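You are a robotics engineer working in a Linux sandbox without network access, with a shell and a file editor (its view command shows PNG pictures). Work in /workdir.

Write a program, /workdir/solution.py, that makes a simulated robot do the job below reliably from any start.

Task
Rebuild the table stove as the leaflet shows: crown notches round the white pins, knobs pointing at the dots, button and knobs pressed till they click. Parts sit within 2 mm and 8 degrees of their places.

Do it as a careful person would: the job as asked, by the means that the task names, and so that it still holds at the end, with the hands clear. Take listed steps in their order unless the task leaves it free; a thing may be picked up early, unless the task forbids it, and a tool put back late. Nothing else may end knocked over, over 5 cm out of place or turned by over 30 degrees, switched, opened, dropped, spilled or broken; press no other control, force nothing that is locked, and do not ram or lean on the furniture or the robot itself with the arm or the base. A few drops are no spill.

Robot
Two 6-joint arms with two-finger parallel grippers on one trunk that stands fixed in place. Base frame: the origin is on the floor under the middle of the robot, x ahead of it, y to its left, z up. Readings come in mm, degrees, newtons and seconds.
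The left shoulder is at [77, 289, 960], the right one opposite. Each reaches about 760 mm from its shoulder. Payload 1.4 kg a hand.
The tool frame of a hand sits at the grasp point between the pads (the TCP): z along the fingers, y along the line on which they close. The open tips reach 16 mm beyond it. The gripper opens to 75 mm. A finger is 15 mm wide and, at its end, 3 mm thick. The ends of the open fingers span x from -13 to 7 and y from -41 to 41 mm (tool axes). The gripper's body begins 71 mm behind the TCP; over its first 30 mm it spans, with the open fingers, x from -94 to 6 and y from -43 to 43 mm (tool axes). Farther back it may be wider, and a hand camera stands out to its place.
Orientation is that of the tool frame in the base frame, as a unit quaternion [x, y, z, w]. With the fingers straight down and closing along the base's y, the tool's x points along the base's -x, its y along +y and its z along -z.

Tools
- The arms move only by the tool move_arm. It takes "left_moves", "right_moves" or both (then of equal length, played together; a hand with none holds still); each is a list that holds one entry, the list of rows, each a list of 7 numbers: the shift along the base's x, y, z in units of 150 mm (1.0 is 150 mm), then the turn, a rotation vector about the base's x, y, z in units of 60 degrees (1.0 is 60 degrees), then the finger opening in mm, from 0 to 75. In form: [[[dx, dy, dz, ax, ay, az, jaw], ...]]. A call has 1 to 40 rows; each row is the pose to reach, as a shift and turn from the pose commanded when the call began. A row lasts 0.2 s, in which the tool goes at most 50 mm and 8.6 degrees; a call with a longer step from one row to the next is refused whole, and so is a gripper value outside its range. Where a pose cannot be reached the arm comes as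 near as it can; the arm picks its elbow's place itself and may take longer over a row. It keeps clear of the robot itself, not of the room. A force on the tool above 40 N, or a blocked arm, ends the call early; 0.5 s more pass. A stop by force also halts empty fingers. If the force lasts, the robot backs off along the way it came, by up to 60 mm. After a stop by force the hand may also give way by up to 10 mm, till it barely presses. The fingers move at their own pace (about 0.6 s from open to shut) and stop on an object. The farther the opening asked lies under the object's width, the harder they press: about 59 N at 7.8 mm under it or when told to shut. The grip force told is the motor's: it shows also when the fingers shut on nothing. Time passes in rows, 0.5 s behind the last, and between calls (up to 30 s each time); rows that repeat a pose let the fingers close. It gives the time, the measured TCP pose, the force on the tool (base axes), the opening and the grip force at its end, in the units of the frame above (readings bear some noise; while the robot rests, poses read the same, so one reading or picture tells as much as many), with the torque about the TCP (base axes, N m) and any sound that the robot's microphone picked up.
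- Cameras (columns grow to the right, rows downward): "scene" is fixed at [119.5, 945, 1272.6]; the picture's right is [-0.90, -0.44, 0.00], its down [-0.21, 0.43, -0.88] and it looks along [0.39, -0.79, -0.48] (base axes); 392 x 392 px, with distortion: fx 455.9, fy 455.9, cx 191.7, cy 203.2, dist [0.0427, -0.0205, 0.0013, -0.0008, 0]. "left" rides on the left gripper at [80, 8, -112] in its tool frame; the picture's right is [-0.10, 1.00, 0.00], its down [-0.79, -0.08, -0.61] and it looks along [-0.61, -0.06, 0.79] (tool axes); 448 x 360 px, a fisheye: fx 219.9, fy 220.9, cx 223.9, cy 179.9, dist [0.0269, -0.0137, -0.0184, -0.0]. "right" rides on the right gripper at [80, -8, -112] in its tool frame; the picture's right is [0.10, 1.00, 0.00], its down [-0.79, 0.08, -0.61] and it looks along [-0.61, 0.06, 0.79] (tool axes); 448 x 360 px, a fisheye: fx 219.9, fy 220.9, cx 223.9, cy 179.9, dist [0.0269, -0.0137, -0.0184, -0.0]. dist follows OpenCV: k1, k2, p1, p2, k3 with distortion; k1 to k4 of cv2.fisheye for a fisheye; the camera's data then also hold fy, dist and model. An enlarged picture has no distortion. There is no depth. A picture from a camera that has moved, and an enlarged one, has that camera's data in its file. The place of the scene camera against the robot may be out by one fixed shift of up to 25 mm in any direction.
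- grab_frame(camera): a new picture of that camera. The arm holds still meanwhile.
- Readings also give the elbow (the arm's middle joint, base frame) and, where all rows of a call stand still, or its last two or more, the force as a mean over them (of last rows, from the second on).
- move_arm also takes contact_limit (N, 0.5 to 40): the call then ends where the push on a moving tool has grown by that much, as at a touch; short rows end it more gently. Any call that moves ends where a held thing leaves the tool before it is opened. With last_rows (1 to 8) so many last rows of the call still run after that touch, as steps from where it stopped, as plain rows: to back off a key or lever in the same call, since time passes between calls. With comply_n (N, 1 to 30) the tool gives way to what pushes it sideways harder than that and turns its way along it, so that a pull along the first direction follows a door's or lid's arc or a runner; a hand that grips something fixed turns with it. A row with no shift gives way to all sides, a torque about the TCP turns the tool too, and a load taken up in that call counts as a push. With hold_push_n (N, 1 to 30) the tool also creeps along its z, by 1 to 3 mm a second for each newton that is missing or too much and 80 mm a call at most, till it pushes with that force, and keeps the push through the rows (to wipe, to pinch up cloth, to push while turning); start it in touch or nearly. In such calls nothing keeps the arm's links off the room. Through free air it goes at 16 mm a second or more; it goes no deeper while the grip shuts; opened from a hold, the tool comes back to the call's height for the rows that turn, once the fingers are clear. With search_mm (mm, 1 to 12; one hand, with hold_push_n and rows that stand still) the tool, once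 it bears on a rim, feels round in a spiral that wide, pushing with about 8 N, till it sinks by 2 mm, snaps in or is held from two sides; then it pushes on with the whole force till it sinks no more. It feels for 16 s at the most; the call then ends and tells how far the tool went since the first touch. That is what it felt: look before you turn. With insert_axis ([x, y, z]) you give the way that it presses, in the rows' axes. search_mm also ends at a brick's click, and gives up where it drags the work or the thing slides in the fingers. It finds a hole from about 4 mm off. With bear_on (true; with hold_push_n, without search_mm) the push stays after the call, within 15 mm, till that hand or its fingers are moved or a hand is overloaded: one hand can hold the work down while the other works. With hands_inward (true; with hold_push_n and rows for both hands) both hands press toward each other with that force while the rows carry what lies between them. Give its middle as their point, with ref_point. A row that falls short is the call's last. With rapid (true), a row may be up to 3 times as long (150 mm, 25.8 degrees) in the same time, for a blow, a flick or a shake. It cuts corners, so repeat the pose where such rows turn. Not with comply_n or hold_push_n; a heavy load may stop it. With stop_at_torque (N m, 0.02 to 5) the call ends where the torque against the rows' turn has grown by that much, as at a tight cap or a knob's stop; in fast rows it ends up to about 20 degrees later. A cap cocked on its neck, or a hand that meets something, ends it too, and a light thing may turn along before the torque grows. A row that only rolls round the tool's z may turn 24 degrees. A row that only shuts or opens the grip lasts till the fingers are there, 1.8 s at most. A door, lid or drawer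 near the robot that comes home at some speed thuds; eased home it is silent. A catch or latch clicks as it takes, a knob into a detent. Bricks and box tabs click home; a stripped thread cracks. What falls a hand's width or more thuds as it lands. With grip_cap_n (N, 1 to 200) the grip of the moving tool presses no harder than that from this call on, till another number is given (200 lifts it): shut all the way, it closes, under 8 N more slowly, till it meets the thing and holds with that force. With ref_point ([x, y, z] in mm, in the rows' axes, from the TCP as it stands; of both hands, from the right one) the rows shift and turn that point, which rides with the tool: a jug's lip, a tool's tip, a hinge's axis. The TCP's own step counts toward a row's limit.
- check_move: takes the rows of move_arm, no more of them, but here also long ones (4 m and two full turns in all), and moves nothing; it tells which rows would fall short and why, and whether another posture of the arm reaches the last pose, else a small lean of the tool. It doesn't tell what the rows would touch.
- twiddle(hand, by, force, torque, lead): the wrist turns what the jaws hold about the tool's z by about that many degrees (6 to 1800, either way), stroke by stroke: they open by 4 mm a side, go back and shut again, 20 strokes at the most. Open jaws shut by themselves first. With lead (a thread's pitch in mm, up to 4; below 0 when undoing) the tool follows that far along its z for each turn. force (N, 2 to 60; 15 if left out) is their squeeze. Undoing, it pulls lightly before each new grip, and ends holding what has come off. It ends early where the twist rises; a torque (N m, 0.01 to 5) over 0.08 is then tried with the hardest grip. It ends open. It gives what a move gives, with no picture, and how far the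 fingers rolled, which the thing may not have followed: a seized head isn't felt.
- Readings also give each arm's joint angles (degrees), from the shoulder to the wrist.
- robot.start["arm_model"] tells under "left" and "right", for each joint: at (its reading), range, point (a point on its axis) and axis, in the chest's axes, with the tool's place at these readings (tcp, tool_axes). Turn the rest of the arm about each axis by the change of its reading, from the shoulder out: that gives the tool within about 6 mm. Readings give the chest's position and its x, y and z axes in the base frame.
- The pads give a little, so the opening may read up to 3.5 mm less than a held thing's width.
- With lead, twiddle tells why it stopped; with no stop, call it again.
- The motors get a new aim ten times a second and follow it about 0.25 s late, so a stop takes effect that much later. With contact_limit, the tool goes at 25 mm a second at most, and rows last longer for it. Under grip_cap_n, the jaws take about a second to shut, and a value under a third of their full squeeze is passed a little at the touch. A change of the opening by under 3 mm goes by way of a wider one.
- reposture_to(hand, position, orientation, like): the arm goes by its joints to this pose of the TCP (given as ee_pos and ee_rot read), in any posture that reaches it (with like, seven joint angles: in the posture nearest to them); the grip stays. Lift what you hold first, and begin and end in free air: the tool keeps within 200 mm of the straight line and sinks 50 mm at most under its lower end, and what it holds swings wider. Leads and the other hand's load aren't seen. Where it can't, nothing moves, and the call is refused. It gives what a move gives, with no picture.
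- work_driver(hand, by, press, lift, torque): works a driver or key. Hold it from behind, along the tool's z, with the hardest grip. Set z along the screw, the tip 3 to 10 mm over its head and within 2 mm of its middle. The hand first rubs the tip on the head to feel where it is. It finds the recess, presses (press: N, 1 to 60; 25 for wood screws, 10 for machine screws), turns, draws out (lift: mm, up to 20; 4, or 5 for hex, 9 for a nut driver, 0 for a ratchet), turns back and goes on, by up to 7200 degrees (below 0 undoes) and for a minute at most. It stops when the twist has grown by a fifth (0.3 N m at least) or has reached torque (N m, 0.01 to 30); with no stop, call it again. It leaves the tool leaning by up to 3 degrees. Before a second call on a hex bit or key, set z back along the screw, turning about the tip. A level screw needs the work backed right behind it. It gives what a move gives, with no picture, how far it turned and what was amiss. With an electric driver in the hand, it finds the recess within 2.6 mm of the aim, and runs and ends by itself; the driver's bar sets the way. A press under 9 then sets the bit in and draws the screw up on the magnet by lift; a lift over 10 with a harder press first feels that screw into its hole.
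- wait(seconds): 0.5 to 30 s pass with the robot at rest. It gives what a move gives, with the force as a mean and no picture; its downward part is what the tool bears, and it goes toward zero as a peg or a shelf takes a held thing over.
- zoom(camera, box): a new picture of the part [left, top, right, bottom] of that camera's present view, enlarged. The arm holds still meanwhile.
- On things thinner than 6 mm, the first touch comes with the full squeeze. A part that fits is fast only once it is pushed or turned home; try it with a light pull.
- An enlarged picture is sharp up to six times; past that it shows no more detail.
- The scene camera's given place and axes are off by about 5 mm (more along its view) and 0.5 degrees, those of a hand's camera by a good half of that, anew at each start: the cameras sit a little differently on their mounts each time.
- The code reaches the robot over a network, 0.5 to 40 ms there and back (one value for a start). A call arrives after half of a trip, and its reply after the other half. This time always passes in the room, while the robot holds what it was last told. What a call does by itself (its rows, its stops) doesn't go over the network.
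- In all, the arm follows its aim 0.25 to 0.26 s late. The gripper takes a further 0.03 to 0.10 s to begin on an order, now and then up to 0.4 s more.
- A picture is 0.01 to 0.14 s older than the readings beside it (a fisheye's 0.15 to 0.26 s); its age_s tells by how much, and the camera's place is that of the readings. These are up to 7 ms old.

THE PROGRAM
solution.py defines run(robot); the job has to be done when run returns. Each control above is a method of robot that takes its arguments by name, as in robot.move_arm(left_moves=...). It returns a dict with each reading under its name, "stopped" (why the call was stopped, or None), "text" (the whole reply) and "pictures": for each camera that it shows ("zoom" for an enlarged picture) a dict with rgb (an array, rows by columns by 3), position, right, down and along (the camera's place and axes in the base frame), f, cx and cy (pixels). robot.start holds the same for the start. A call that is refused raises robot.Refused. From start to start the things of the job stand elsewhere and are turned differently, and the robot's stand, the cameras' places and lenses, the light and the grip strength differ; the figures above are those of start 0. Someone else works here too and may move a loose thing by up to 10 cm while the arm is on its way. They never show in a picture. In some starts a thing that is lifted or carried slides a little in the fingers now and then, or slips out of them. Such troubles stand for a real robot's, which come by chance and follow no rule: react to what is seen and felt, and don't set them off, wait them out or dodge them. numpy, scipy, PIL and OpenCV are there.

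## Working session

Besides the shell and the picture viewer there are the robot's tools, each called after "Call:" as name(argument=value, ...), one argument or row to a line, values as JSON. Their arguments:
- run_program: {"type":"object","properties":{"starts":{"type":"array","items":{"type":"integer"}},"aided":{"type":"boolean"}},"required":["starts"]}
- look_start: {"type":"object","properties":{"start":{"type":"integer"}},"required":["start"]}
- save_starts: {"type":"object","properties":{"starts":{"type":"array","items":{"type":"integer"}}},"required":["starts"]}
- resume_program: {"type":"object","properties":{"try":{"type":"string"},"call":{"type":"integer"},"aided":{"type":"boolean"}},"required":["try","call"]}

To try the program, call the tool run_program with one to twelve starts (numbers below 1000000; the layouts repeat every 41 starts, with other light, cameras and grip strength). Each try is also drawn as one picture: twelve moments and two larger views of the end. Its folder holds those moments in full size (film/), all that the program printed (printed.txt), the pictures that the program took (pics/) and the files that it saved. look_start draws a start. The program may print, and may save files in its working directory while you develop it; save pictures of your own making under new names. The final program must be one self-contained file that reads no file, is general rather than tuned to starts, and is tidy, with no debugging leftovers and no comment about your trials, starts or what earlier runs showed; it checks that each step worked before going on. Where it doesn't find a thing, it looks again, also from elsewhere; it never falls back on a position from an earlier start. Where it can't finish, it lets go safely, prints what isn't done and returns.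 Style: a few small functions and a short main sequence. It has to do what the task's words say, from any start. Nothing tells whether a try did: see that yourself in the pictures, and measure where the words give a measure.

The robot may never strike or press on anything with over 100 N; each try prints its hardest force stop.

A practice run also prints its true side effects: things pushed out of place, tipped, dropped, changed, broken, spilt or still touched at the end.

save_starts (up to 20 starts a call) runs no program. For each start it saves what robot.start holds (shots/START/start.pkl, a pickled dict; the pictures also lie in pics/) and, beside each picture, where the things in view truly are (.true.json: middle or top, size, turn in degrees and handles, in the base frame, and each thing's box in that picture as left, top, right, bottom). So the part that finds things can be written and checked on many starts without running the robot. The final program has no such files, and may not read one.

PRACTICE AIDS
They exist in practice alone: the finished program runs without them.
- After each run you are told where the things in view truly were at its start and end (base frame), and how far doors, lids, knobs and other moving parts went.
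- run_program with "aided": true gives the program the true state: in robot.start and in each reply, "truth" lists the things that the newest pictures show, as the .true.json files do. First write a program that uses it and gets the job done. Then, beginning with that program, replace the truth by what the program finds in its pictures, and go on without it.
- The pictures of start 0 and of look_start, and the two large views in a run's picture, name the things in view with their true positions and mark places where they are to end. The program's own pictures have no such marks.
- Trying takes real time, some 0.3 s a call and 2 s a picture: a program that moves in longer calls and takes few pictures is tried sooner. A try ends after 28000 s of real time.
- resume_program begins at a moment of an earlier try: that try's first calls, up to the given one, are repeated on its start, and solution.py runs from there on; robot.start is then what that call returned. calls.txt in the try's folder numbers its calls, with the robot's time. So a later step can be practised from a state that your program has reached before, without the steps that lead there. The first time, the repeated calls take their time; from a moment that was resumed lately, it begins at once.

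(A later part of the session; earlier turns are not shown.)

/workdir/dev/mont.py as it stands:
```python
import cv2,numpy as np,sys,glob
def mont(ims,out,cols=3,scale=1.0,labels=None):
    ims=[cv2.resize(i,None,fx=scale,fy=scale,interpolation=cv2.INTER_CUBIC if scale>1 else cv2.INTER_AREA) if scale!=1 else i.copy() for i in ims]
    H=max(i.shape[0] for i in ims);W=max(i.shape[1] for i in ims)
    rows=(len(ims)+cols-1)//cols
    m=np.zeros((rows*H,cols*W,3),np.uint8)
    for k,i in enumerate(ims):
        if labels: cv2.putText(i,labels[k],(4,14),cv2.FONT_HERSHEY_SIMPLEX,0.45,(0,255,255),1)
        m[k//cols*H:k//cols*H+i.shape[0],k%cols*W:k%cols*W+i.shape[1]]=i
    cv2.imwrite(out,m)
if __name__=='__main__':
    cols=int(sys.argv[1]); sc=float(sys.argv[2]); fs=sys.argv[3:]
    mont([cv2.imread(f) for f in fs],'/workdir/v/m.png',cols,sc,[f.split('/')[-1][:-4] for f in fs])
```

```bash
cd /workdir; cat src/s8_bench.py src/s9a_plan.py
```

```text
# ---------------------------------------------------------------- what stands where

@dataclass(eq=False)
class Seat:
    kind: Kind
    pose: np.ndarray    # in the stove's frame
    depth: float        # how far the part sinks from its first touch


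@dataclass(eq=False)
class Part:
    kind: Kind
    pose: np.ndarray
    seat: Seat = None


class Bench:
    """All that is known of the table. Only one arm works at a time; the other is parked."""

    def __init__(self, arms, stove, large_side):
        self.arms, self.stove, self.large_side = arms, stove, large_side
        self.home = apply(stove, STOVE_MIDDLE)
        self.boards, self.pegs, self.parts, self.mishaps = [], [], [], []
        self.working = self.lost_at = None
        self.lookouts = {arm: lookouts(arm, self.terrain(), 20000) for arm in arms}

    def seats(self):
        """The seats in the leaflet's order; within a step the farthest comes first."""
        burners = self.large_side * BURNER_Y, -self.large_side * BURNER_Y
        steps = [[Seat(kind, shift(0, y, height), depth) for kind, y in zip(kinds, burners)]
                 for kinds, height, depth in ((CROWNS, 1.2, 13), (RINGS, 22.2, 5), (CAPS, 27.4, 5.5), ([SUPPORT] * 2, 0.3, 6))]
        steps.append([Seat(kind, shift(STEM_X, y, 1), 10) for kind, y in ((BUTTON, 0), (KNOB, BURNER_Y), (KNOB, -BURNER_Y))])
        return [seat for step in steps for seat in sorted(step, key=lambda seat: -(self.stove @ seat.pose)[0, 3])]

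    def loose(self, kind):
        return [part for part in self.parts if part.kind is kind and not part.seat]

    def forget(self, part):
        self.parts.remove(part)
        self.lost_at = part.pose[:3, 3]

    def missing(self):
        return [kind for kind in KINDS if sum(part.kind is kind for part in self.parts) < kind.count]

    def built(self):
        """Shape and pose, in the stove's frame, of the stove and of all that is fitted to it."""
        return [(STOVE_SHAPES[self.large_side], np.eye(4))] + [(part.kind.shape, part.seat.pose) for part in self.parts if part.seat]

    def ground(self):
        """The heights of the flat tops on which a part can lie."""
        return Terrain(self.boards + [apply(self.stove, STOVE_BOX)]).heights

    def terrain(self, without=None, floor=TABLE):
        things = [(shape, self.stove @ pose) for shape, pose in self.built()]
        things += [(part.kind.shape, part.pose) for part in self.parts if not part.seat and part is not without]
        hulls = [apply(pose, hull) for shape, pose in things for hull in shape.hulls]
        return Terrain(hulls + self.pegs + surroundings(*self.home[:2]), np.maximum(self.ground(), floor))

    def use(self, arm):
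        if self.working not in (None, arm):
            park(self.working, self.terrain(floor=830))
        self.working = arm


# ---------------------------------------------------------------- finding the parts

RADII = (9, 12, 16, 21, 26, 64)


def sight(arm, tools, spots, terrain):
    """For each tool pose, which of the spots its camera shows well: near, steeply, past the fingers and unhidden."""
    cameras = tools @ arm.lens
    x, y, z = np.moveaxis(apply(inv(cameras), spots), -1, 0)
    i, j = np.nonzero((abs(x) < 0.66 * z) & (y < -0.15 * z) & (y > -0.85 * z))
    eyes = cameras[i, :3, 3]
    good = (norm(eyes - spots[j], axis=1) < np.minimum(430, (eyes - spots[j])[:, 2] / 0.7)) & unhidden(spots[j], eyes, terrain)
    shown = np.zeros(x.shape, np.float32)
    shown[i[good], j[good]] = 1
    return shown


def unhidden(spots, eye, terrain):
    return np.all([terrain.depth(spots + part * (eye - spots), 2) < 0 for part in (0, 0.05, 0.1, 0.17, 0.27, 0.4, 0.6)], 0)


def flatten(view, places, terrain):
    """The picture's colours at the cells of the map, and which cells it shows."""
    pixels = view.project(places).astype(np.float32)
    shown = cv2.remap(view.clear, pixels, None, cv2.INTER_NEAREST) > 0
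    shown[shown] = unhidden(places[shown] + [0, 0, 1], view.eye, terrain)
    return cv2.remap(view.tones, pixels, None, cv2.INTER_LINEAR, borderMode=cv2.BORDER_REPLICATE), shown


def cell_offsets(count):
    """The cells round a middle one, in mm, as complex numbers."""
    return 2 * (np.arange(-count, count + 1)[:, None] + 1j * np.arange(-count, count + 1))


def roundness(tones, shown):
    """For each of the radii, how much of a circle of edges there is round each cell."""
    dx, dy = (cv2.Sobel(tones, -1, *order) / (8 * np.sqrt(tones + 8)) for order in ((0, 1), (1, 0)))
    edges = np.square(dx + 1j * dy).sum(2) * shown
    edges /= abs(edges) + 0.25
    layers = []
    for radius in RADII:
        z = cell_offsets(int(0.6 * radius) + 3)
        ring = np.exp(2j * np.angle(z) - 0.5 * ((abs(z) - radius) / min(1 + 0.08 * radius, 3.5)) ** 2)
        layers.append((cv2.filter2D(edges.real, -1, ring.real) + cv2.filter2D(edges.imag, -1, ring.imag)) / abs(ring).sum())
    return np.array(layers)


def scan(bench, area):
    """Photographs an area of the map from above, with postures that vary from call to call."""
    terrain, places = bench.terrain(), Terrain.places(bench.ground() + 12)
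    spots = places[::15, ::15][area[::15, ::15]]
    spots, views = spots[terrain.depth(spots, 6) < 0], []
    for arm in sorted(bench.arms, key=lambda arm: arm is not bench.working):
        chosen = RANDOM.permutation(len(bench.lookouts[arm][0]))[:4000]
        joints, tools = (array[chosen] for array in bench.lookouts[arm])
        shown = sight(arm, tools, spots, terrain)
        wanted = np.where((spots[:, 1] * arm.foot[1] > 0) | (arm is not bench.working and bool(views)), 1, 0.1)
        while (shown @ wanted).max() >= min(4, 0.1 * len(spots) + 1):
            best = (shown @ wanted * (1 - abs(joints - arm.joints).max(1) / 600)).argmax()
            bench.use(arm)
            arm.travel(tools[best], bench.terrain(floor=830))
            views.append(arm.look(np.vstack([spots[shown[best] > 0] + corner for corner in block(-30, 30, -30, 30, 0)])))
            left = shown[best] == 0
            spots, shown, wanted = spots[left], shown[:, left], wanted[left]
    return views


def find_boards(bench, views):
    """Puts the two wooden boards, with the pegs of the wider one, on the map."""
    wood, nearness = np.zeros((2,) + Terrain.SIZE, np.float32)
    terrain, places, z = bench.terrain(), Terrain.places(BOARD), cell_offsets(100)
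    for view in views:
        tones, shown = flatten(view, places, terrain)
        near = shown * (view.eye[2] - BOARD) / norm(places - view.eye, axis=2) ** 2
        redness = np.clip(25 * (tones[..., 0] - tones[..., 1]) / (tones[..., 0] + tones[..., 1] + 10), -1, 1)
        wood, nearness = np.where(near > nearness, redness, wood), np.maximum(near, nearness)
    for x, y, pegs in ((145, 110, ((76, 19), (-76, 14))), (160, 85, ())):
        matches = []
        for yaw in range(-14, 15):
            turned = z * np.exp(-1j * np.radians(yaw))
            outside = np.maximum(abs(turned.real) - x, abs(turned.imag) - y)
            match = cv2.filter2D(wood, -1, np.clip(-outside / 2, -1, 1) * (abs(outside) < 24), borderType=cv2.BORDER_CONSTANT)
            matches.append((match.max(), shift(*places.reshape(-1, 3)[match.argmax()]) @ turn("z", yaw)))
        pose = max(matches, key=lambda match: match[0])[1]
        bench.boards.append(apply(pose, block(-x, x, -y, y, 0)))
        bench.pegs += [apply(pose, circle(0, offset, 7.5, radius)) for offset, radius in pegs]
        cv2.fillConvexPoly(wood, Terrain.cells(bench.boards[-1])[:, ::-1].copy(), 0)


def attitudes(kind):
    """The ways in which a part may lie, each with its middle over the origin and its lowest point at no height."""
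    tilts = [(0, 1), (8, 6)] if kind is SUPPORT else [(0, 1), (11, 6), (21, 11), (31, 15)] + [(90, 24)] * (kind in (KNOB, BUTTON))
    poses = np.array([turn("z", way) @ turn("y", tilt) @ turn("z", spin - way) for tilt, count in tilts
                      for way in np.arange(count) * 360 / count for spin in np.arange(0, 90 if kind is SUPPORT else 1, 7.5)])
    x, y, _ = apply(poses, kind.shape.middle).T
    return shift(-x, -y, -apply(poses, kind.shape.points)[..., 2].min(1)) @ poses


def best_fit(view, kind, poses, play, tries=8):
    """The best fit of a part that lies within play of one of these poses."""
    fits = []
    for pose in search(view, kind.shape, poses, play)[:tries]:
        fits.append(close_in(view, kind.shape, pose, (6, 6, 8, 6, 6, 4)))
        if fits[-1].score > 0.78:
            break
    fit = max(fits, key=lambda fit: fit.score)
    if len(kind.shape.marks):
        fit = refine(view, kind.shape, spun(view, kind.shape, fit.pose)[0], (5, 4, 3, 2, 2), (5,) * 6)
    return fit


def identify(bench, view, spot, kinds):
    """The new part, of one of these kinds, that a picture shows near a spot on the ground; or None."""
    found = []
    for kind in kinds:
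        fit = best_fit(view, kind, shift(*spot) @ attitudes(kind), 24)
        middle, lowest = apply(fit.pose, kind.shape.middle), apply(fit.pose, kind.shape.points)[:, 2].min()
        free = all(norm(apply(part.pose, part.kind.shape.middle) - middle) > 20 for part in bench.parts)
        if fit.score > 0.42 and fit.seen > 0.6 and abs(lowest - spot[2]) < 14 and free:
            evidence = (fit.score - 0.35) * len(kind.shape.edges(apply(inv(fit.pose), view.eye))) ** 0.5
            found.append((evidence, Part(kind, fit.pose)))
    return max(found, key=lambda entry: entry[0], default=(0, None))[1]


def close_up(bench, spot, radius, avoid=()):
    """A picture of a spot from above, if possible not from near the eyes to avoid."""
    options, terrain = [], bench.terrain()
    for arm in bench.arms:
        joints, tools = bench.lookouts[arm]
        eyes = (tools @ arm.lens)[:, :3, 3]
        costs = view_costs(arm, tools, spot, 250) + abs(joints - arm.joints).max(1) / 30 + 3 * (arm is not bench.working)
        costs += 20 * ~unhidden(spot + [0, 0, 25], eyes, terrain) + sum(8 * np.exp(-(norm(eyes - eye, axis=1) / 100) ** 2) for eye in avoid)
        options.append((costs.min(), arm, tools[costs.argmin()]))
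    _, arm, tool = min(options, key=lambda option: option[0])
    bench.use(arm)
    arm.travel(tool, bench.terrain(floor=830))
    return arm.look(np.vstack([circle(*spot + [0, 0, z], radius) for z in (0, 0.5 * radius)]))


def gather(bench, views, area):
    """Takes a closer look at the roundest things in these pictures, till no part is missing."""
    ground, terrain = bench.ground(), bench.terrain()
    places = Terrain.places(ground)
    rounds = np.max([np.zeros((len(RADII),) + Terrain.SIZE)] + [roundness(*flatten(view, places + [0, 0, 14], terrain)) for view in views], 0)
    rounds *= area * np.where(terrain.heights > ground + 1, 0.6, 1)
    looked = np.zeros(Terrain.SIZE, bool)
    for _ in range(30):
        sizes = [k for k, radius in enumerate(RADII) if any((kind is SUPPORT) == (radius > 40) for kind in bench.missing())]
        taken = bench.terrain().widened[6] > terrain.widened[6]
        merits = rounds[sizes] * ~looked * ~taken
        if not sizes or merits.max() < 0.33:
            return
        size, i, j = np.unravel_index(merits.argmax(), merits.shape)
        large = RADII[sizes[size]] > 40
        spot = places[i, j]
        part = identify(bench, close_up(bench, spot, 95 if large else 48), spot, [kind for kind in bench.missing() if (kind is SUPPORT) == large])
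        bench.parts += [part] if part else []
        looked |= norm(places[..., :2] - spot[:2], axis=2) < 18


def table_area(bench, middle=None):
    """The cells in which a part may lie: on the table and within reach, and near the middle if one is given."""
    places = Terrain.places(0)
    x, y, _ = np.moveaxis(places, -1, 0)
    area = (x > bench.home[0] - 260) & (y < 730) & (np.hypot(x - 60, abs(y) - 300) < 750)
    return area if middle is None else area & (np.hypot(x - middle[0], y - middle[1]) < 150)


def survey(bench):
    area = table_area(bench) & (bench.ground() < STOVE_TOP)
    views = scan(bench, area)
    find_boards(bench, views)
    gather(bench, views, area)


def look_again(bench, middle):
    """Searches for what is missing: first round the middle, if one is given, and then all over the table."""
    for area in [table_area(bench, middle)] * (middle is not None) + [table_area(bench)]:
        if bench.missing():
            gather(bench, scan(bench, area), area)


# ---------------------------------------------------------------- choosing grips and stops

AZIMUTHS = np.arange(5, 360, 10)
NEVER = 1000.0


@dataclass
class Leg:
    """One carry of a part: to its seat, or to a stop from which it can be gripped better."""
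    cost: float
    arm: Arm
    part: Part
    grip: np.ndarray    # the tool's pose in the part's frame
    goal: np.ndarray
    final: bool


def grips(kind):
    """Tool poses in a part's frame, by azimuth and by variant: the tilt and, for a support, the corner that is held."""
    tilts = [-45, -35, -25, -15, -7, 0, 7, 15, 22, 29, 35, 40, 45, 50, 55]
    tilts += [sign * tilt for sign in (1, -1) for tilt in (62, 75, 90, 105, 120)] * (kind in (KNOB, BUTTON))
    offsets, tilts = np.reshape(np.meshgrid([60, -60] if kind is SUPPORT else [0], tilts), (2, -1))
    return turn("z", AZIMUTHS[:, None]) @ shift(offsets, 0, kind.waist) @ turn("y", 180 - tilts) @ shift(-3, 0, -12)


def opening(kind):
    return kind.width + (16 if kind is SUPPORT else 10)


def hover(kind):
    return 80 if kind is SUPPORT else 55


def clearance_costs(bench, kind, tools, terrain):
    """How near the hand comes to other things in these poses, how far it leans, and whether it has failed there."""
    tips = apply(tools, np.vstack([hand_points(gap)[:14] for gap in (kind.width, opening(kind))]))
    rest = apply(tools, hand_points(opening(kind))[14:])
    costs = np.square(2 * np.clip(terrain.depth(tips, 2).max(-1) + 1.5, 0, None)) + 0.4 * np.clip(terrain.depth(tips, 6).max(-1), 0, 5)
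    costs += np.square(np.clip(terrain.depth(rest, 6).max(-1) + 6, 0, None)) + 0.1 * np.clip(terrain.depth(rest, 16).max(-1) + 15, 0, 30)
    costs += np.square((180 - lean(tools)) / 35) + 2 * np.square(lean(tools @ turn("y", 148)) / 75) ** 2
    for tool in bench.mishaps:
        costs += 5 * np.exp(-np.square((tools - tool)[..., :3, :] / [0.5, 0.5, 0.5, 30]).sum((-1, -2)))
    return np.where(costs < 40, costs, NEVER)


def reach_costs(arm, kind, tools):
    leeway = np.minimum(arm.leeway(tools), arm.leeway(raised(tools, hover(kind))))
    return np.where(leeway > 1.5, 6 * np.exp(-np.maximum(leeway, 0) / 5), NEVER)


def grip_costs(bench, kind, pose, terrain):
    """What each grip costs on a part at this pose, by arm, by a turn of the part in steps of 10 degrees, and by grip."""
    tools = pose @ grips(kind)
    costs = clearance_costs(bench, kind, tools, terrain) + np.array([reach_costs(arm, kind, tools) for arm in bench.arms])
    costs = np.stack([np.roll(costs, -steps, 1) for steps in range(36)], 1).astype(np.float32)
    return costs + NEVER * (kind is SUPPORT and AZIMUTHS[:, None] % 90 != 45)


def free_spots(bench, kind, terrain):
    """Some places, well apart, where the ground is flat and clear for a part."""
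    ground, room = bench.ground(), disc(kind.shape.radius + 9)
    flat = cv2.dilate(terrain.heights, room) - cv2.erode(ground, room) < 1
    places = Terrain.places(ground)[::10, ::10][flat[::10, ::10]]
    places = places[(places[:, 0] > bench.boards[0][:, 0].min()) & (places[:, 0] < 620) & (places[:, 1] > -380) & (places[:, 1] < 560)]
    spots = []
    for place in sorted(places, key=lambda place: np.hypot(place[0] - 330, place[1])):
        if all(norm(place - spot) > 38 + 0.12 * abs(place[1]) for spot in spots):
            spots.append(place)
    return spots[:40]


def resting(bench, part):
    """A part's pose with the small error of its height taken out."""
    points = apply(part.pose, part.kind.shape.points)
    sunk = (bench.ground()[tuple(Terrain.cells(points).T)] - points[:, 2]).max()
    return raised(part.pose, sunk) if abs(sunk) < 5 and lean(part.pose) < 3 else part.pose


def plan(bench, part, seat):
    """The first leg of the cheapest way to bring a part to its seat."""
    kind, terrain = part.kind, bench.terrain(without=part)
    start = grip_costs(bench, kind, resting(bench, part), terrain)[:, :1]

    def leg(goal, costs, final=False):
        k, steps, *grip = np.unravel_index((start + costs).argmin(), costs.shape)
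        return Leg((start + costs).min(), bench.arms[k], part, grips(kind)[tuple(grip)], goal @ turn("z", 10 * steps), final)

    def onward(costs, end):
        return costs + 3 + (costs + end).min((0, 2, 3), keepdims=True)

    seated = grip_costs(bench, kind, bench.stove @ seat.pose, terrain)
    seated += NEVER * (np.arange(36) * kind.turns % 36 > 0)[:, None, None]
    lying = lean(part.pose) > 50
    legs = [] if lying else [leg(bench.stove @ seat.pose, seated, True)]
    if lying or legs[0].cost > start.min() + seated.min() + 4:
        stops = [(shift(*spot), grip_costs(bench, kind, shift(*spot), terrain)) for spot in free_spots(bench, kind, terrain)]
        legs += [leg(pose, onward(costs, seated.min(1, keepdims=True))) for pose, costs in stops]
        if lying and stops:
            upright = np.min([costs.min((1, 2), keepdims=True) for _, costs in stops], 0) + seated.min() + 5
            turned = [raised(pose, kind.width / 2) @ turn("z", yaw) @ turn("y", 90) @ shift(*-kind.shape.middle)
                      for pose, _ in stops[:12] for yaw in range(0, 360, 45)]
            legs += [leg(pose, onward(grip_costs(bench, kind, pose, terrain), upright)) for pose in turned]
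    return min(legs, key=lambda leg: leg.cost, default=Leg(NEVER, None, part, None, None, False))
```

```bash
cd /workdir; cat src/s9b_act.py dev/dbg0.py dev/ut.py; ls dev runs
```

```text
# ---------------------------------------------------------------- picking up and setting down

class Mishap(Exception):
    """A step went wrong in a way that a new look and a new plan may mend."""


def outline(kind, pose, margin):
    """Points round a part, for aiming the camera."""
    return apply(pose, np.vstack([circle(0, 0, z, kind.shape.radius + margin) for z in (-margin / 2, kind.shape.height + margin / 2)]))


def matched(kind, pose, like):
    """The pose, turned about its axis as far as the part's symmetry allows, to lie nearest to another."""
    step = 360 / kind.turns if kind.turns else 1e-6
    return pose @ turn("z", step * np.round(heading(inv(pose) @ like) / step))


def track(view, kind, pose, play):
    """Fits a part that should lie within play of a pose."""
    fit = close_in(view, kind.shape, pose, (4, 4, 6, 3, 3, 3))
    if fit.score < 0.7 or play > 6:
        tilts = from_twist(np.array([(a, b, 0, 0, 0, 0) for a in (0, -9, 9) for b in (0, -9, 9)], float))
        fit = max(fit, best_fit(view, kind, pose @ tilts, play), key=lambda fit: fit.score)
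    fit.pose = matched(kind, fit.pose, pose)
    return fit


def measure_loose(bench, arm, part):
    """Measures a part from close by. Raises Mishap, with the part forgotten, if it isn't where it lay."""
    kind, view = part.kind, arm.look(outline(part.kind, part.pose, 12))
    fit = track(view, kind, part.pose, 14)
    if fit.score < 0.6:
        x, y, _ = apply(part.pose, kind.shape.middle)
        lying = shift(x, y, apply(part.pose, kind.shape.points)[:, 2].min()) @ attitudes(kind)
        fit = max(fit, best_fit(view, kind, lying, 16, 14), key=lambda fit: fit.score)
    if fit.score < 0.42:
        bench.forget(part)
        raise Mishap(f"the {kind.name} is not where it lay")
    part.pose = matched(kind, fit.pose, part.pose)


def measure_held(bench, arm, part, held):
    """A held part's pose in the tool frame."""
    fit = track(arm.look(outline(part.kind, arm.tool @ held, 4)), part.kind, arm.tool @ held, 6) if holds(arm, part.kind) else None
    if not fit or fit.score < 0.3:
        part.pose = arm.tool @ held
        bench.forget(part)
        raise Mishap(f"the {part.kind.name} has left the fingers")
    return inv(arm.tool) @ fit.pose


def holds(arm, kind):
    return max(kind.width - 7, 1.2) < arm.gap < kind.width + 5


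def stove_seen(bench, view, seat, span):
    """The fit of the stove, with all that is on it, round a seat."""
    shape = Assembly(bench.built(), seat.pose[:3, 3], span)
    pose = search(view, shape, bench.stove[None], 10)[0]
    return close_in(view, shape, pose, (0.7, 0.7, 1, 5, 5, 3), bench.stove)


def backed_off(tool, distance):
    """The tool's pose drawn back, as steeply as the plane between its fingers allows."""
    return shift(*distance * unit(np.array([0, 0, 1]) - tool[2, 1] * tool[:3, 1])) @ tool


def lower(arm, target, limit=9):
    """Slides gently to the target, and on after a stop that was only friction. Returns by how much it fell short."""
    for _ in range(3):
        height = arm.tool[2, 3]
        if not arm.slide(target, 3, contact_limit=limit)["stopped"] or height - arm.tool[2, 3] < 1:
            break
    return arm.tool[2, 3] - target[2, 3]


def let_go(arm, kind):
    arm.set_jaw(opening(kind), 2)
    arm.slide(backed_off(arm.tool, hover(kind)))


def pick(bench, leg):
    """Grips and lifts a part. Returns its pose in the tool frame."""
    arm, part, kind = leg.arm, leg.part, leg.part.kind
    bench.use(arm)
    arm.jaw = opening(kind)
    planned = part.pose
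    if not arm.travel(backed_off(part.pose @ leg.grip, hover(kind)), bench.terrain()):
        bench.mishaps.append(part.pose @ leg.grip)
        raise Mishap(f"the hand didn't get to the {kind.name}")
    measure_loose(bench, arm, part)
    if apart(part.pose, planned)[0] > 7 or apart(part.pose, planned)[1] > 7:
        raise Mishap(f"the {kind.name} lies otherwise than planned")
    arm.settle(backed_off(part.pose @ leg.grip, 24))
    if kind is not SUPPORT:
        measure_loose(bench, arm, part)
    target = part.pose @ leg.grip
    arm.settle(backed_off(target, 22))
    short = lower(arm, target)
    if short < 2.5:
        arm.settle(target, 3)
        arm.set_jaw(0)
    if short >= 2.5 or not holds(arm, kind):
        bench.mishaps.append(target)
        let_go(arm, kind)
        raise Mishap(f"the fingers missed the {kind.name}")
    held = inv(arm.tool) @ part.pose
    arm.slide(raised(arm.tool, hover(kind)))
    return held


def carry(bench, leg, held, height):
    """Takes a held part to some height over its goal. Returns its pose in the tool frame, measured there."""
    arm, part = leg.arm, leg.part
    load = apply(held, part.kind.shape.points[::5])
    arrived = arm.travel(raised(leg.goal, height) @ inv(held), bench.terrain(without=part), load)
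    return measure_held(bench, arm, part, held)


def set_down(bench, leg, held):
    """Sets a part down at a stop."""
    arm, part = leg.arm, leg.part
    held = carry(bench, leg, held, 45)
    arm.settle(raised(leg.goal, 8) @ inv(held))
    lower(arm, raised(leg.goal, -4) @ inv(held), 6)
    part.pose = arm.tool @ held
    let_go(arm, part.kind)


def aim(bench, leg, held, seat, height):
    """Brings a held part to some height right over its seat. Returns the tool's pose for the seated part."""
    arm, kind = leg.arm, leg.part.kind
    goal = inv(bench.stove) @ leg.goal
    for _ in range(4):
        view = arm.look(apply(bench.stove @ seat.pose, circle(0, 0, 0, 95)))
        for hull in kind.shape.hulls[:-1 if kind is SUPPORT else None]:
            view.cover(apply(arm.tool @ held, hull))
        stove = stove_seen(bench, view, seat, 130)
        if stove.score < 0.25:
            raise Mishap("the stove is not where it stood")
        target = stove.pose @ goal @ inv(held)
        distance, turned = apart(arm.tool, raised(target, height))
        arm.settle(raised(target, height), 8, 0.4)
        if distance < 12 and turned < 2:
            return target


def insert(arm, target, seat):
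    """Lowers a part into its seat, feeling for it if it catches."""
    short = lower(arm, raised(target, -2.5)) - 2.5
    if short > 2:
        arm.play(np.array([arm.aim] * 2), hold_push_n=10, search_mm=4, insert_axis=[0, 0, -1])
    if seat.kind in (KNOB, BUTTON):
        arm.play(np.array([arm.aim] * 10), hold_push_n=25, insert_axis=[0, 0, -1])


def seated(bench, arm, part, seat):
    """Measures a part that was let go over its seat. Whether it sits there."""
    kind, goal = part.kind, bench.stove @ seat.pose
    view = arm.look(outline(kind, goal, 35))
    fit = track(view, kind, part.pose, 6)
    for hull in kind.shape.hulls[:-1 if kind is SUPPORT else None]:
        view.cover(apply(fit.pose, hull))
    goal = stove_seen(bench, view, seat, 110).pose @ seat.pose
    part.pose = fit.pose
    error = to_twist(inv(goal) @ matched(kind, fit.pose, goal))
    print("   seated?", kind.name, round(fit.score, 2), error)
    return fit.score > 0.3 and norm(error[:2]) < 5 and abs(error[2]) < 5 and norm(error[3:5]) < 2.5 and abs(error[5]) < 3


def fit_part(bench, leg, held, seat):
    """Sets a held part into its seat and checks it there."""
    arm, part = leg.arm, leg.part
    held = carry(bench, leg, held, seat.depth + 30)
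    target = aim(bench, leg, held, seat, seat.depth + 5)
    insert(arm, target, seat)
    part.pose = arm.tool @ held
    let_go(arm, part.kind)
    if not seated(bench, arm, part, seat):
        raise Mishap(f"the {part.kind.name} doesn't sit right")
    part.seat = seat


def fill(bench, seat):
    """Brings a part to this seat, by as many legs and new tries as it takes. Whether that worked."""
    for _ in range(8):
        if not bench.loose(seat.kind):
            look_again(bench, bench.lost_at)
        leg = min((plan(bench, part, seat) for part in bench.loose(seat.kind)), key=lambda leg: leg.cost, default=None)
        if not leg or leg.cost >= NEVER:
            return False
        try:
            held = pick(bench, leg)
            if leg.final:
                fit_part(bench, leg, held, seat)
                return True
            set_down(bench, leg, held)
        except Mishap as mishap:
            print("Trying again:", mishap)
    return False


def run(robot):
    arms = [Arm(robot, "left"), Arm(robot, "right")]
    stove = study_stove(arms)
    if not stove:
        return print("Not done: the stove was not found.")
    bench = Bench(arms, *stove)
    survey(bench)
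    build(bench)


def build(bench):
    for seat in bench.seats():
        if not any(part.seat and np.allclose(part.seat.pose, seat.pose) for part in bench.parts) and not fill(bench, seat):
            print(f"Not done: the {seat.kind.name} and what follows it.")
            break
    bench.use(None)


# ---- development hooks
import pickle, time, traceback, os, re
np.set_printoptions(precision=2, suppress=True, linewidth=170)
LOG=[]; T0=time.time(); LAST={}; CALLS=[0]; BENCH=[]
def P(*a): print('%4d %4.0f'%(CALLS[0],LAST.get('clock',0)),*a)
def wrap(name,owner=None):
    def deco(f):
        old=getattr(owner,name) if owner else globals()[name]
        new=lambda *a,**k:f(old,*a,**k)
        setattr(owner,name,new) if owner else globals().__setitem__(name,new)
    return deco
class Spy:
    def __init__(s,r): s.r=r; s.start=r.start; s.Refused=r.Refused
    def __getattr__(s,n):
        def f(**k):
            o=getattr(s.r,n)(**k); CALLS[0]+=1; LAST.update(o); return o
        return f
@wrap('look',Arm)
def _(old,self,points):
    v=old(self,points); v.n=len(LOG); v.tool=self.tool
    LOG.append(dict(kind='look',side=self.side,rgb=v.rgb,f=v.focal,c=v.centre,pose=v.pose.copy(),reading=self.reading.copy(),gap=self.gap,flaws=self.flaws.copy(),mount=self.mount,tool=self.tool,tag=traceback.extract_stack()[-3].name,fits=[],call=CALLS[0])); return v
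def extra(r): return ' | '.join(l for l in r['text'].split('\n') if l.strip() and not l.startswith(('left_','right_','chest','clock','left joints','right joints')))[:230]
@wrap('play',Arm)
def _(old,self,readings,**o):
    r=old(self,readings,**o); d=apart(self.reading,readings[-1]); x=extra(r)
    if r['stopped'] or d[0]>6 or 'hold_push_n' in o or re.search('reach|short|sound|click|thud|heard',x): P('  move',self.side[0],{k:v for k,v in o.items() if k!='insert_axis'},np.array(d),'z %.1f'%self.tool[2,3],'F',self.force,x)
    return r
@wrap('find_stove')
def _(old,view,sides=(1,-1)):
    r=old(view,sides)
    if not r: P('no stove in',view.n)
    return r
def note(view,kind,fit): LOG[view.n]['fits'].append((kind.name,fit.pose,fit.score))
@wrap('track')
def _(old,view,kind,pose,play):
    f=old(view,kind,pose,play); note(view,kind,f); P('  v%d'%view.n,LOG[view.n]['tag'],'%.2f'%f.score,to_twist(inv(pose)@f.pose).round(1)); return f
@wrap('stove_seen')
def _(old,bench,view,seat,span):
    f=old(bench,view,seat,span); LOG[view.n]['fits'].append(('stove',f.pose,f.score)); LOG[view.n].update(built=[(p.kind.name,p.seat.pose) for p in bench.parts if p.seat],large=bench.large_side,seat=seat.pose,stove=bench.stove)
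    P('  v%d'%view.n,'stove %.2f'%f.score,to_twist(inv(bench.stove@seat.pose)@f.pose@seat.pose).round(1)); return f
@wrap('identify')
def _(old,bench,view,spot,kinds):
    p=old(bench,view,spot,kinds); LOG[view.n]['spot']=spot
    if p: f=refine(view,p.kind.shape,p.pose,(2,),(1,)*6); note(view,p.kind,f)
    P('v%d'%view.n,spot.round(),*((p.kind.name,'%.2f'%f.score,p.pose[:3,3].round(),'tilt %.0f'%lean(p.pose)) if p else ('nothing',))); return p
@wrap('pick')
def _(old,bench,leg):
    P('LEG',leg.part.kind.name,leg.arm.side,'cost %.1f tilt %.0f'%(leg.cost,180-lean(leg.grip)),leg.part.pose[:3,3].round(),'->',leg.goal[:3,3].round(),'final' if leg.final else 'stop')
    h=old(bench,leg); P('  gap %.1f'%leg.arm.gap,'off',to_twist(leg.grip@h).round(1)); return h
@wrap('lower')
def _(old,arm,target,*a):
    s=old(arm,target,*a); P('  lower short %.1f'%s,(arm.tool-target)[:2,3].round(1),'F',arm.force); return s
def snapshot(b):
    ar=[dict(flaws=a.flaws,jaw=a.jaw,aim=a.aim,mount=a.mount,fisheye={k:(v if k!='rgb' else np.zeros((360,448,0))) for k,v in a.fisheye.items()}) for a in b.arms]
    return dict(kind='state',call=CALLS[0],arms=ar,stove=b.stove,home=b.home,large=b.large_side,boards=list(b.boards),pegs=list(b.pegs),working=b.arms.index(b.working) if b.working else None,
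                parts=[(p.kind.name,p.pose,p.seat.pose if p.seat else None) for p in b.parts])
def restore(robot,st):
    arms=[]
    for side,d in zip(('left','right'),st['arms']):
        a=Arm.__new__(Arm); a.robot,a.side=robot,side; a.foot=np.array([60.,300. if side=='left' else -300.,960.]); a.__dict__.update(d); arms.append(a)
        if robot: a.note(robot.start)
        else: a.reading=a.aim; a.gap=a.jaw
    b=Bench(arms,st['stove'],st['large']); b.home,b.boards,b.pegs=st['home'],st['boards'],st['pegs']; b.working=None if st['working'] is None else arms[st['working']]
    K={k.name:k for k in KINDS}; seats=b.seats()
    b.parts=[Part(K[n],p,None if s is None else min((t for t in seats if t.kind is K[n]),key=lambda t:norm(t.pose-s))) for n,p,s in st['parts']]
    return b
@wrap('plan')
def _(old,bench,part,seat):
    LOG.append(snapshot(bench)); return old(bench,part,seat)
@wrap('survey')
def _(old,bench):
    P('stove',bench.home.round(1),'%.1f'%heading(bench.stove),bench.large_side,'c',[a.flaws[16:].round() for a in bench.arms]); old(bench)
RESUME=None
@wrap('run')
def _(old,robot):
    robot=Spy(robot)
    try:
        if RESUME: CALLS[0]=RESUME['call']; build(restore(robot,RESUME))
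        else: old(robot)
    finally:
        pickle.dump(LOG,open('log.pkl','wb')); open('all.txt','w').write(''); print('\n'*0,'END calls',CALLS[0],'pics',sum(e['kind']=='look' for e in LOG),'real %.0f cpu %.0f'%(time.time()-T0,time.process_time()))
from sol import *
import pickle,sys,time,glob
from mont import mont
np.set_printoptions(precision=2, suppress=True, linewidth=170)
def load(run): return pickle.load(open(f'/workdir/runs/{run}/log.pkl','rb'))
def mkview(e,pose=None):
    v=View(dict(rgb=e['rgb'],f=e['f'],cx=e['c'][0],cy=e['c'][1]),e['pose'] if pose is None else pose)
    tool=v.pose@inv(e['pose'])@e['tool']
    for h in finger_hulls(e['gap']): v.cover(apply(tool,h))
    return v
def draw(v,shape,pose,scale=2,col=(255,0,255),im=None):
    if im is None: im=cv2.resize(v.rgb[...,::-1],None,fx=scale,fy=scale,interpolation=cv2.INTER_CUBIC)
    px=v.project(apply(pose,shape.edges(apply(inv(pose),v.eye))[:,:3]))
    for u in px[v.shows(px)]:
        u=np.round((u+.5)*scale-.5).astype(int); im[u[1]-(scale>1.5):u[1]+1+(scale>1.5),u[0]-(scale>1.5):u[0]+1+(scale>1.5)]=col
        if scale<=1.5: pass
    return im
def crop(im,v,pts,scale,size=600):
    px=(v.project(pts)+.5)*scale; c=(px.min(0)+px.max(0))/2; h=max((px.max(0)-px.min(0)).max()/2*1.1,20)
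    return cv2.resize(cv2.getRectSubPix(im,(int(2*h),int(2*h)),tuple(np.round(c).tolist())),(size,size),interpolation=cv2.INTER_NEAREST if 2*h<size else cv2.INTER_AREA)
dev:
build.sh
cal1.py
cal2.py
cal3.py
dbg0.py
dim1.py
dim2.py
dimfit.py
e1.py
e2.py
e3.py
e4.py
e5.py
e6.py
e7.py
e8.py
e9.py
explib.py
explib2.py
fit.py
fr1.py
geo.py
kin.py
lay.py
mont.py
obs1.pkl
old_views.py
oldv.pkl
parts.py
parts2.py
parts3.py
parts4.py
parts5.py
poses.pkl
sol.py
t1.py
t10.py
t11.py
t12.py
t13.py
t14.py
t15.py
t16.py
t17.py
t18.py
t2.py
t3.py
t4.py
t5.py
t6.py
t7.py
t8.py
t9.py
truths.pkl
ut.py

runs:
002_start1
003_start11
004_start8
006_start26
007_start26
008_start1
008_start27
009_start26
009_start8
010_start8
011_start19
011_start26
012_start1
012_start14
012_start26
012_start27
013_start26
014_start26
015_start4
015_start9
```

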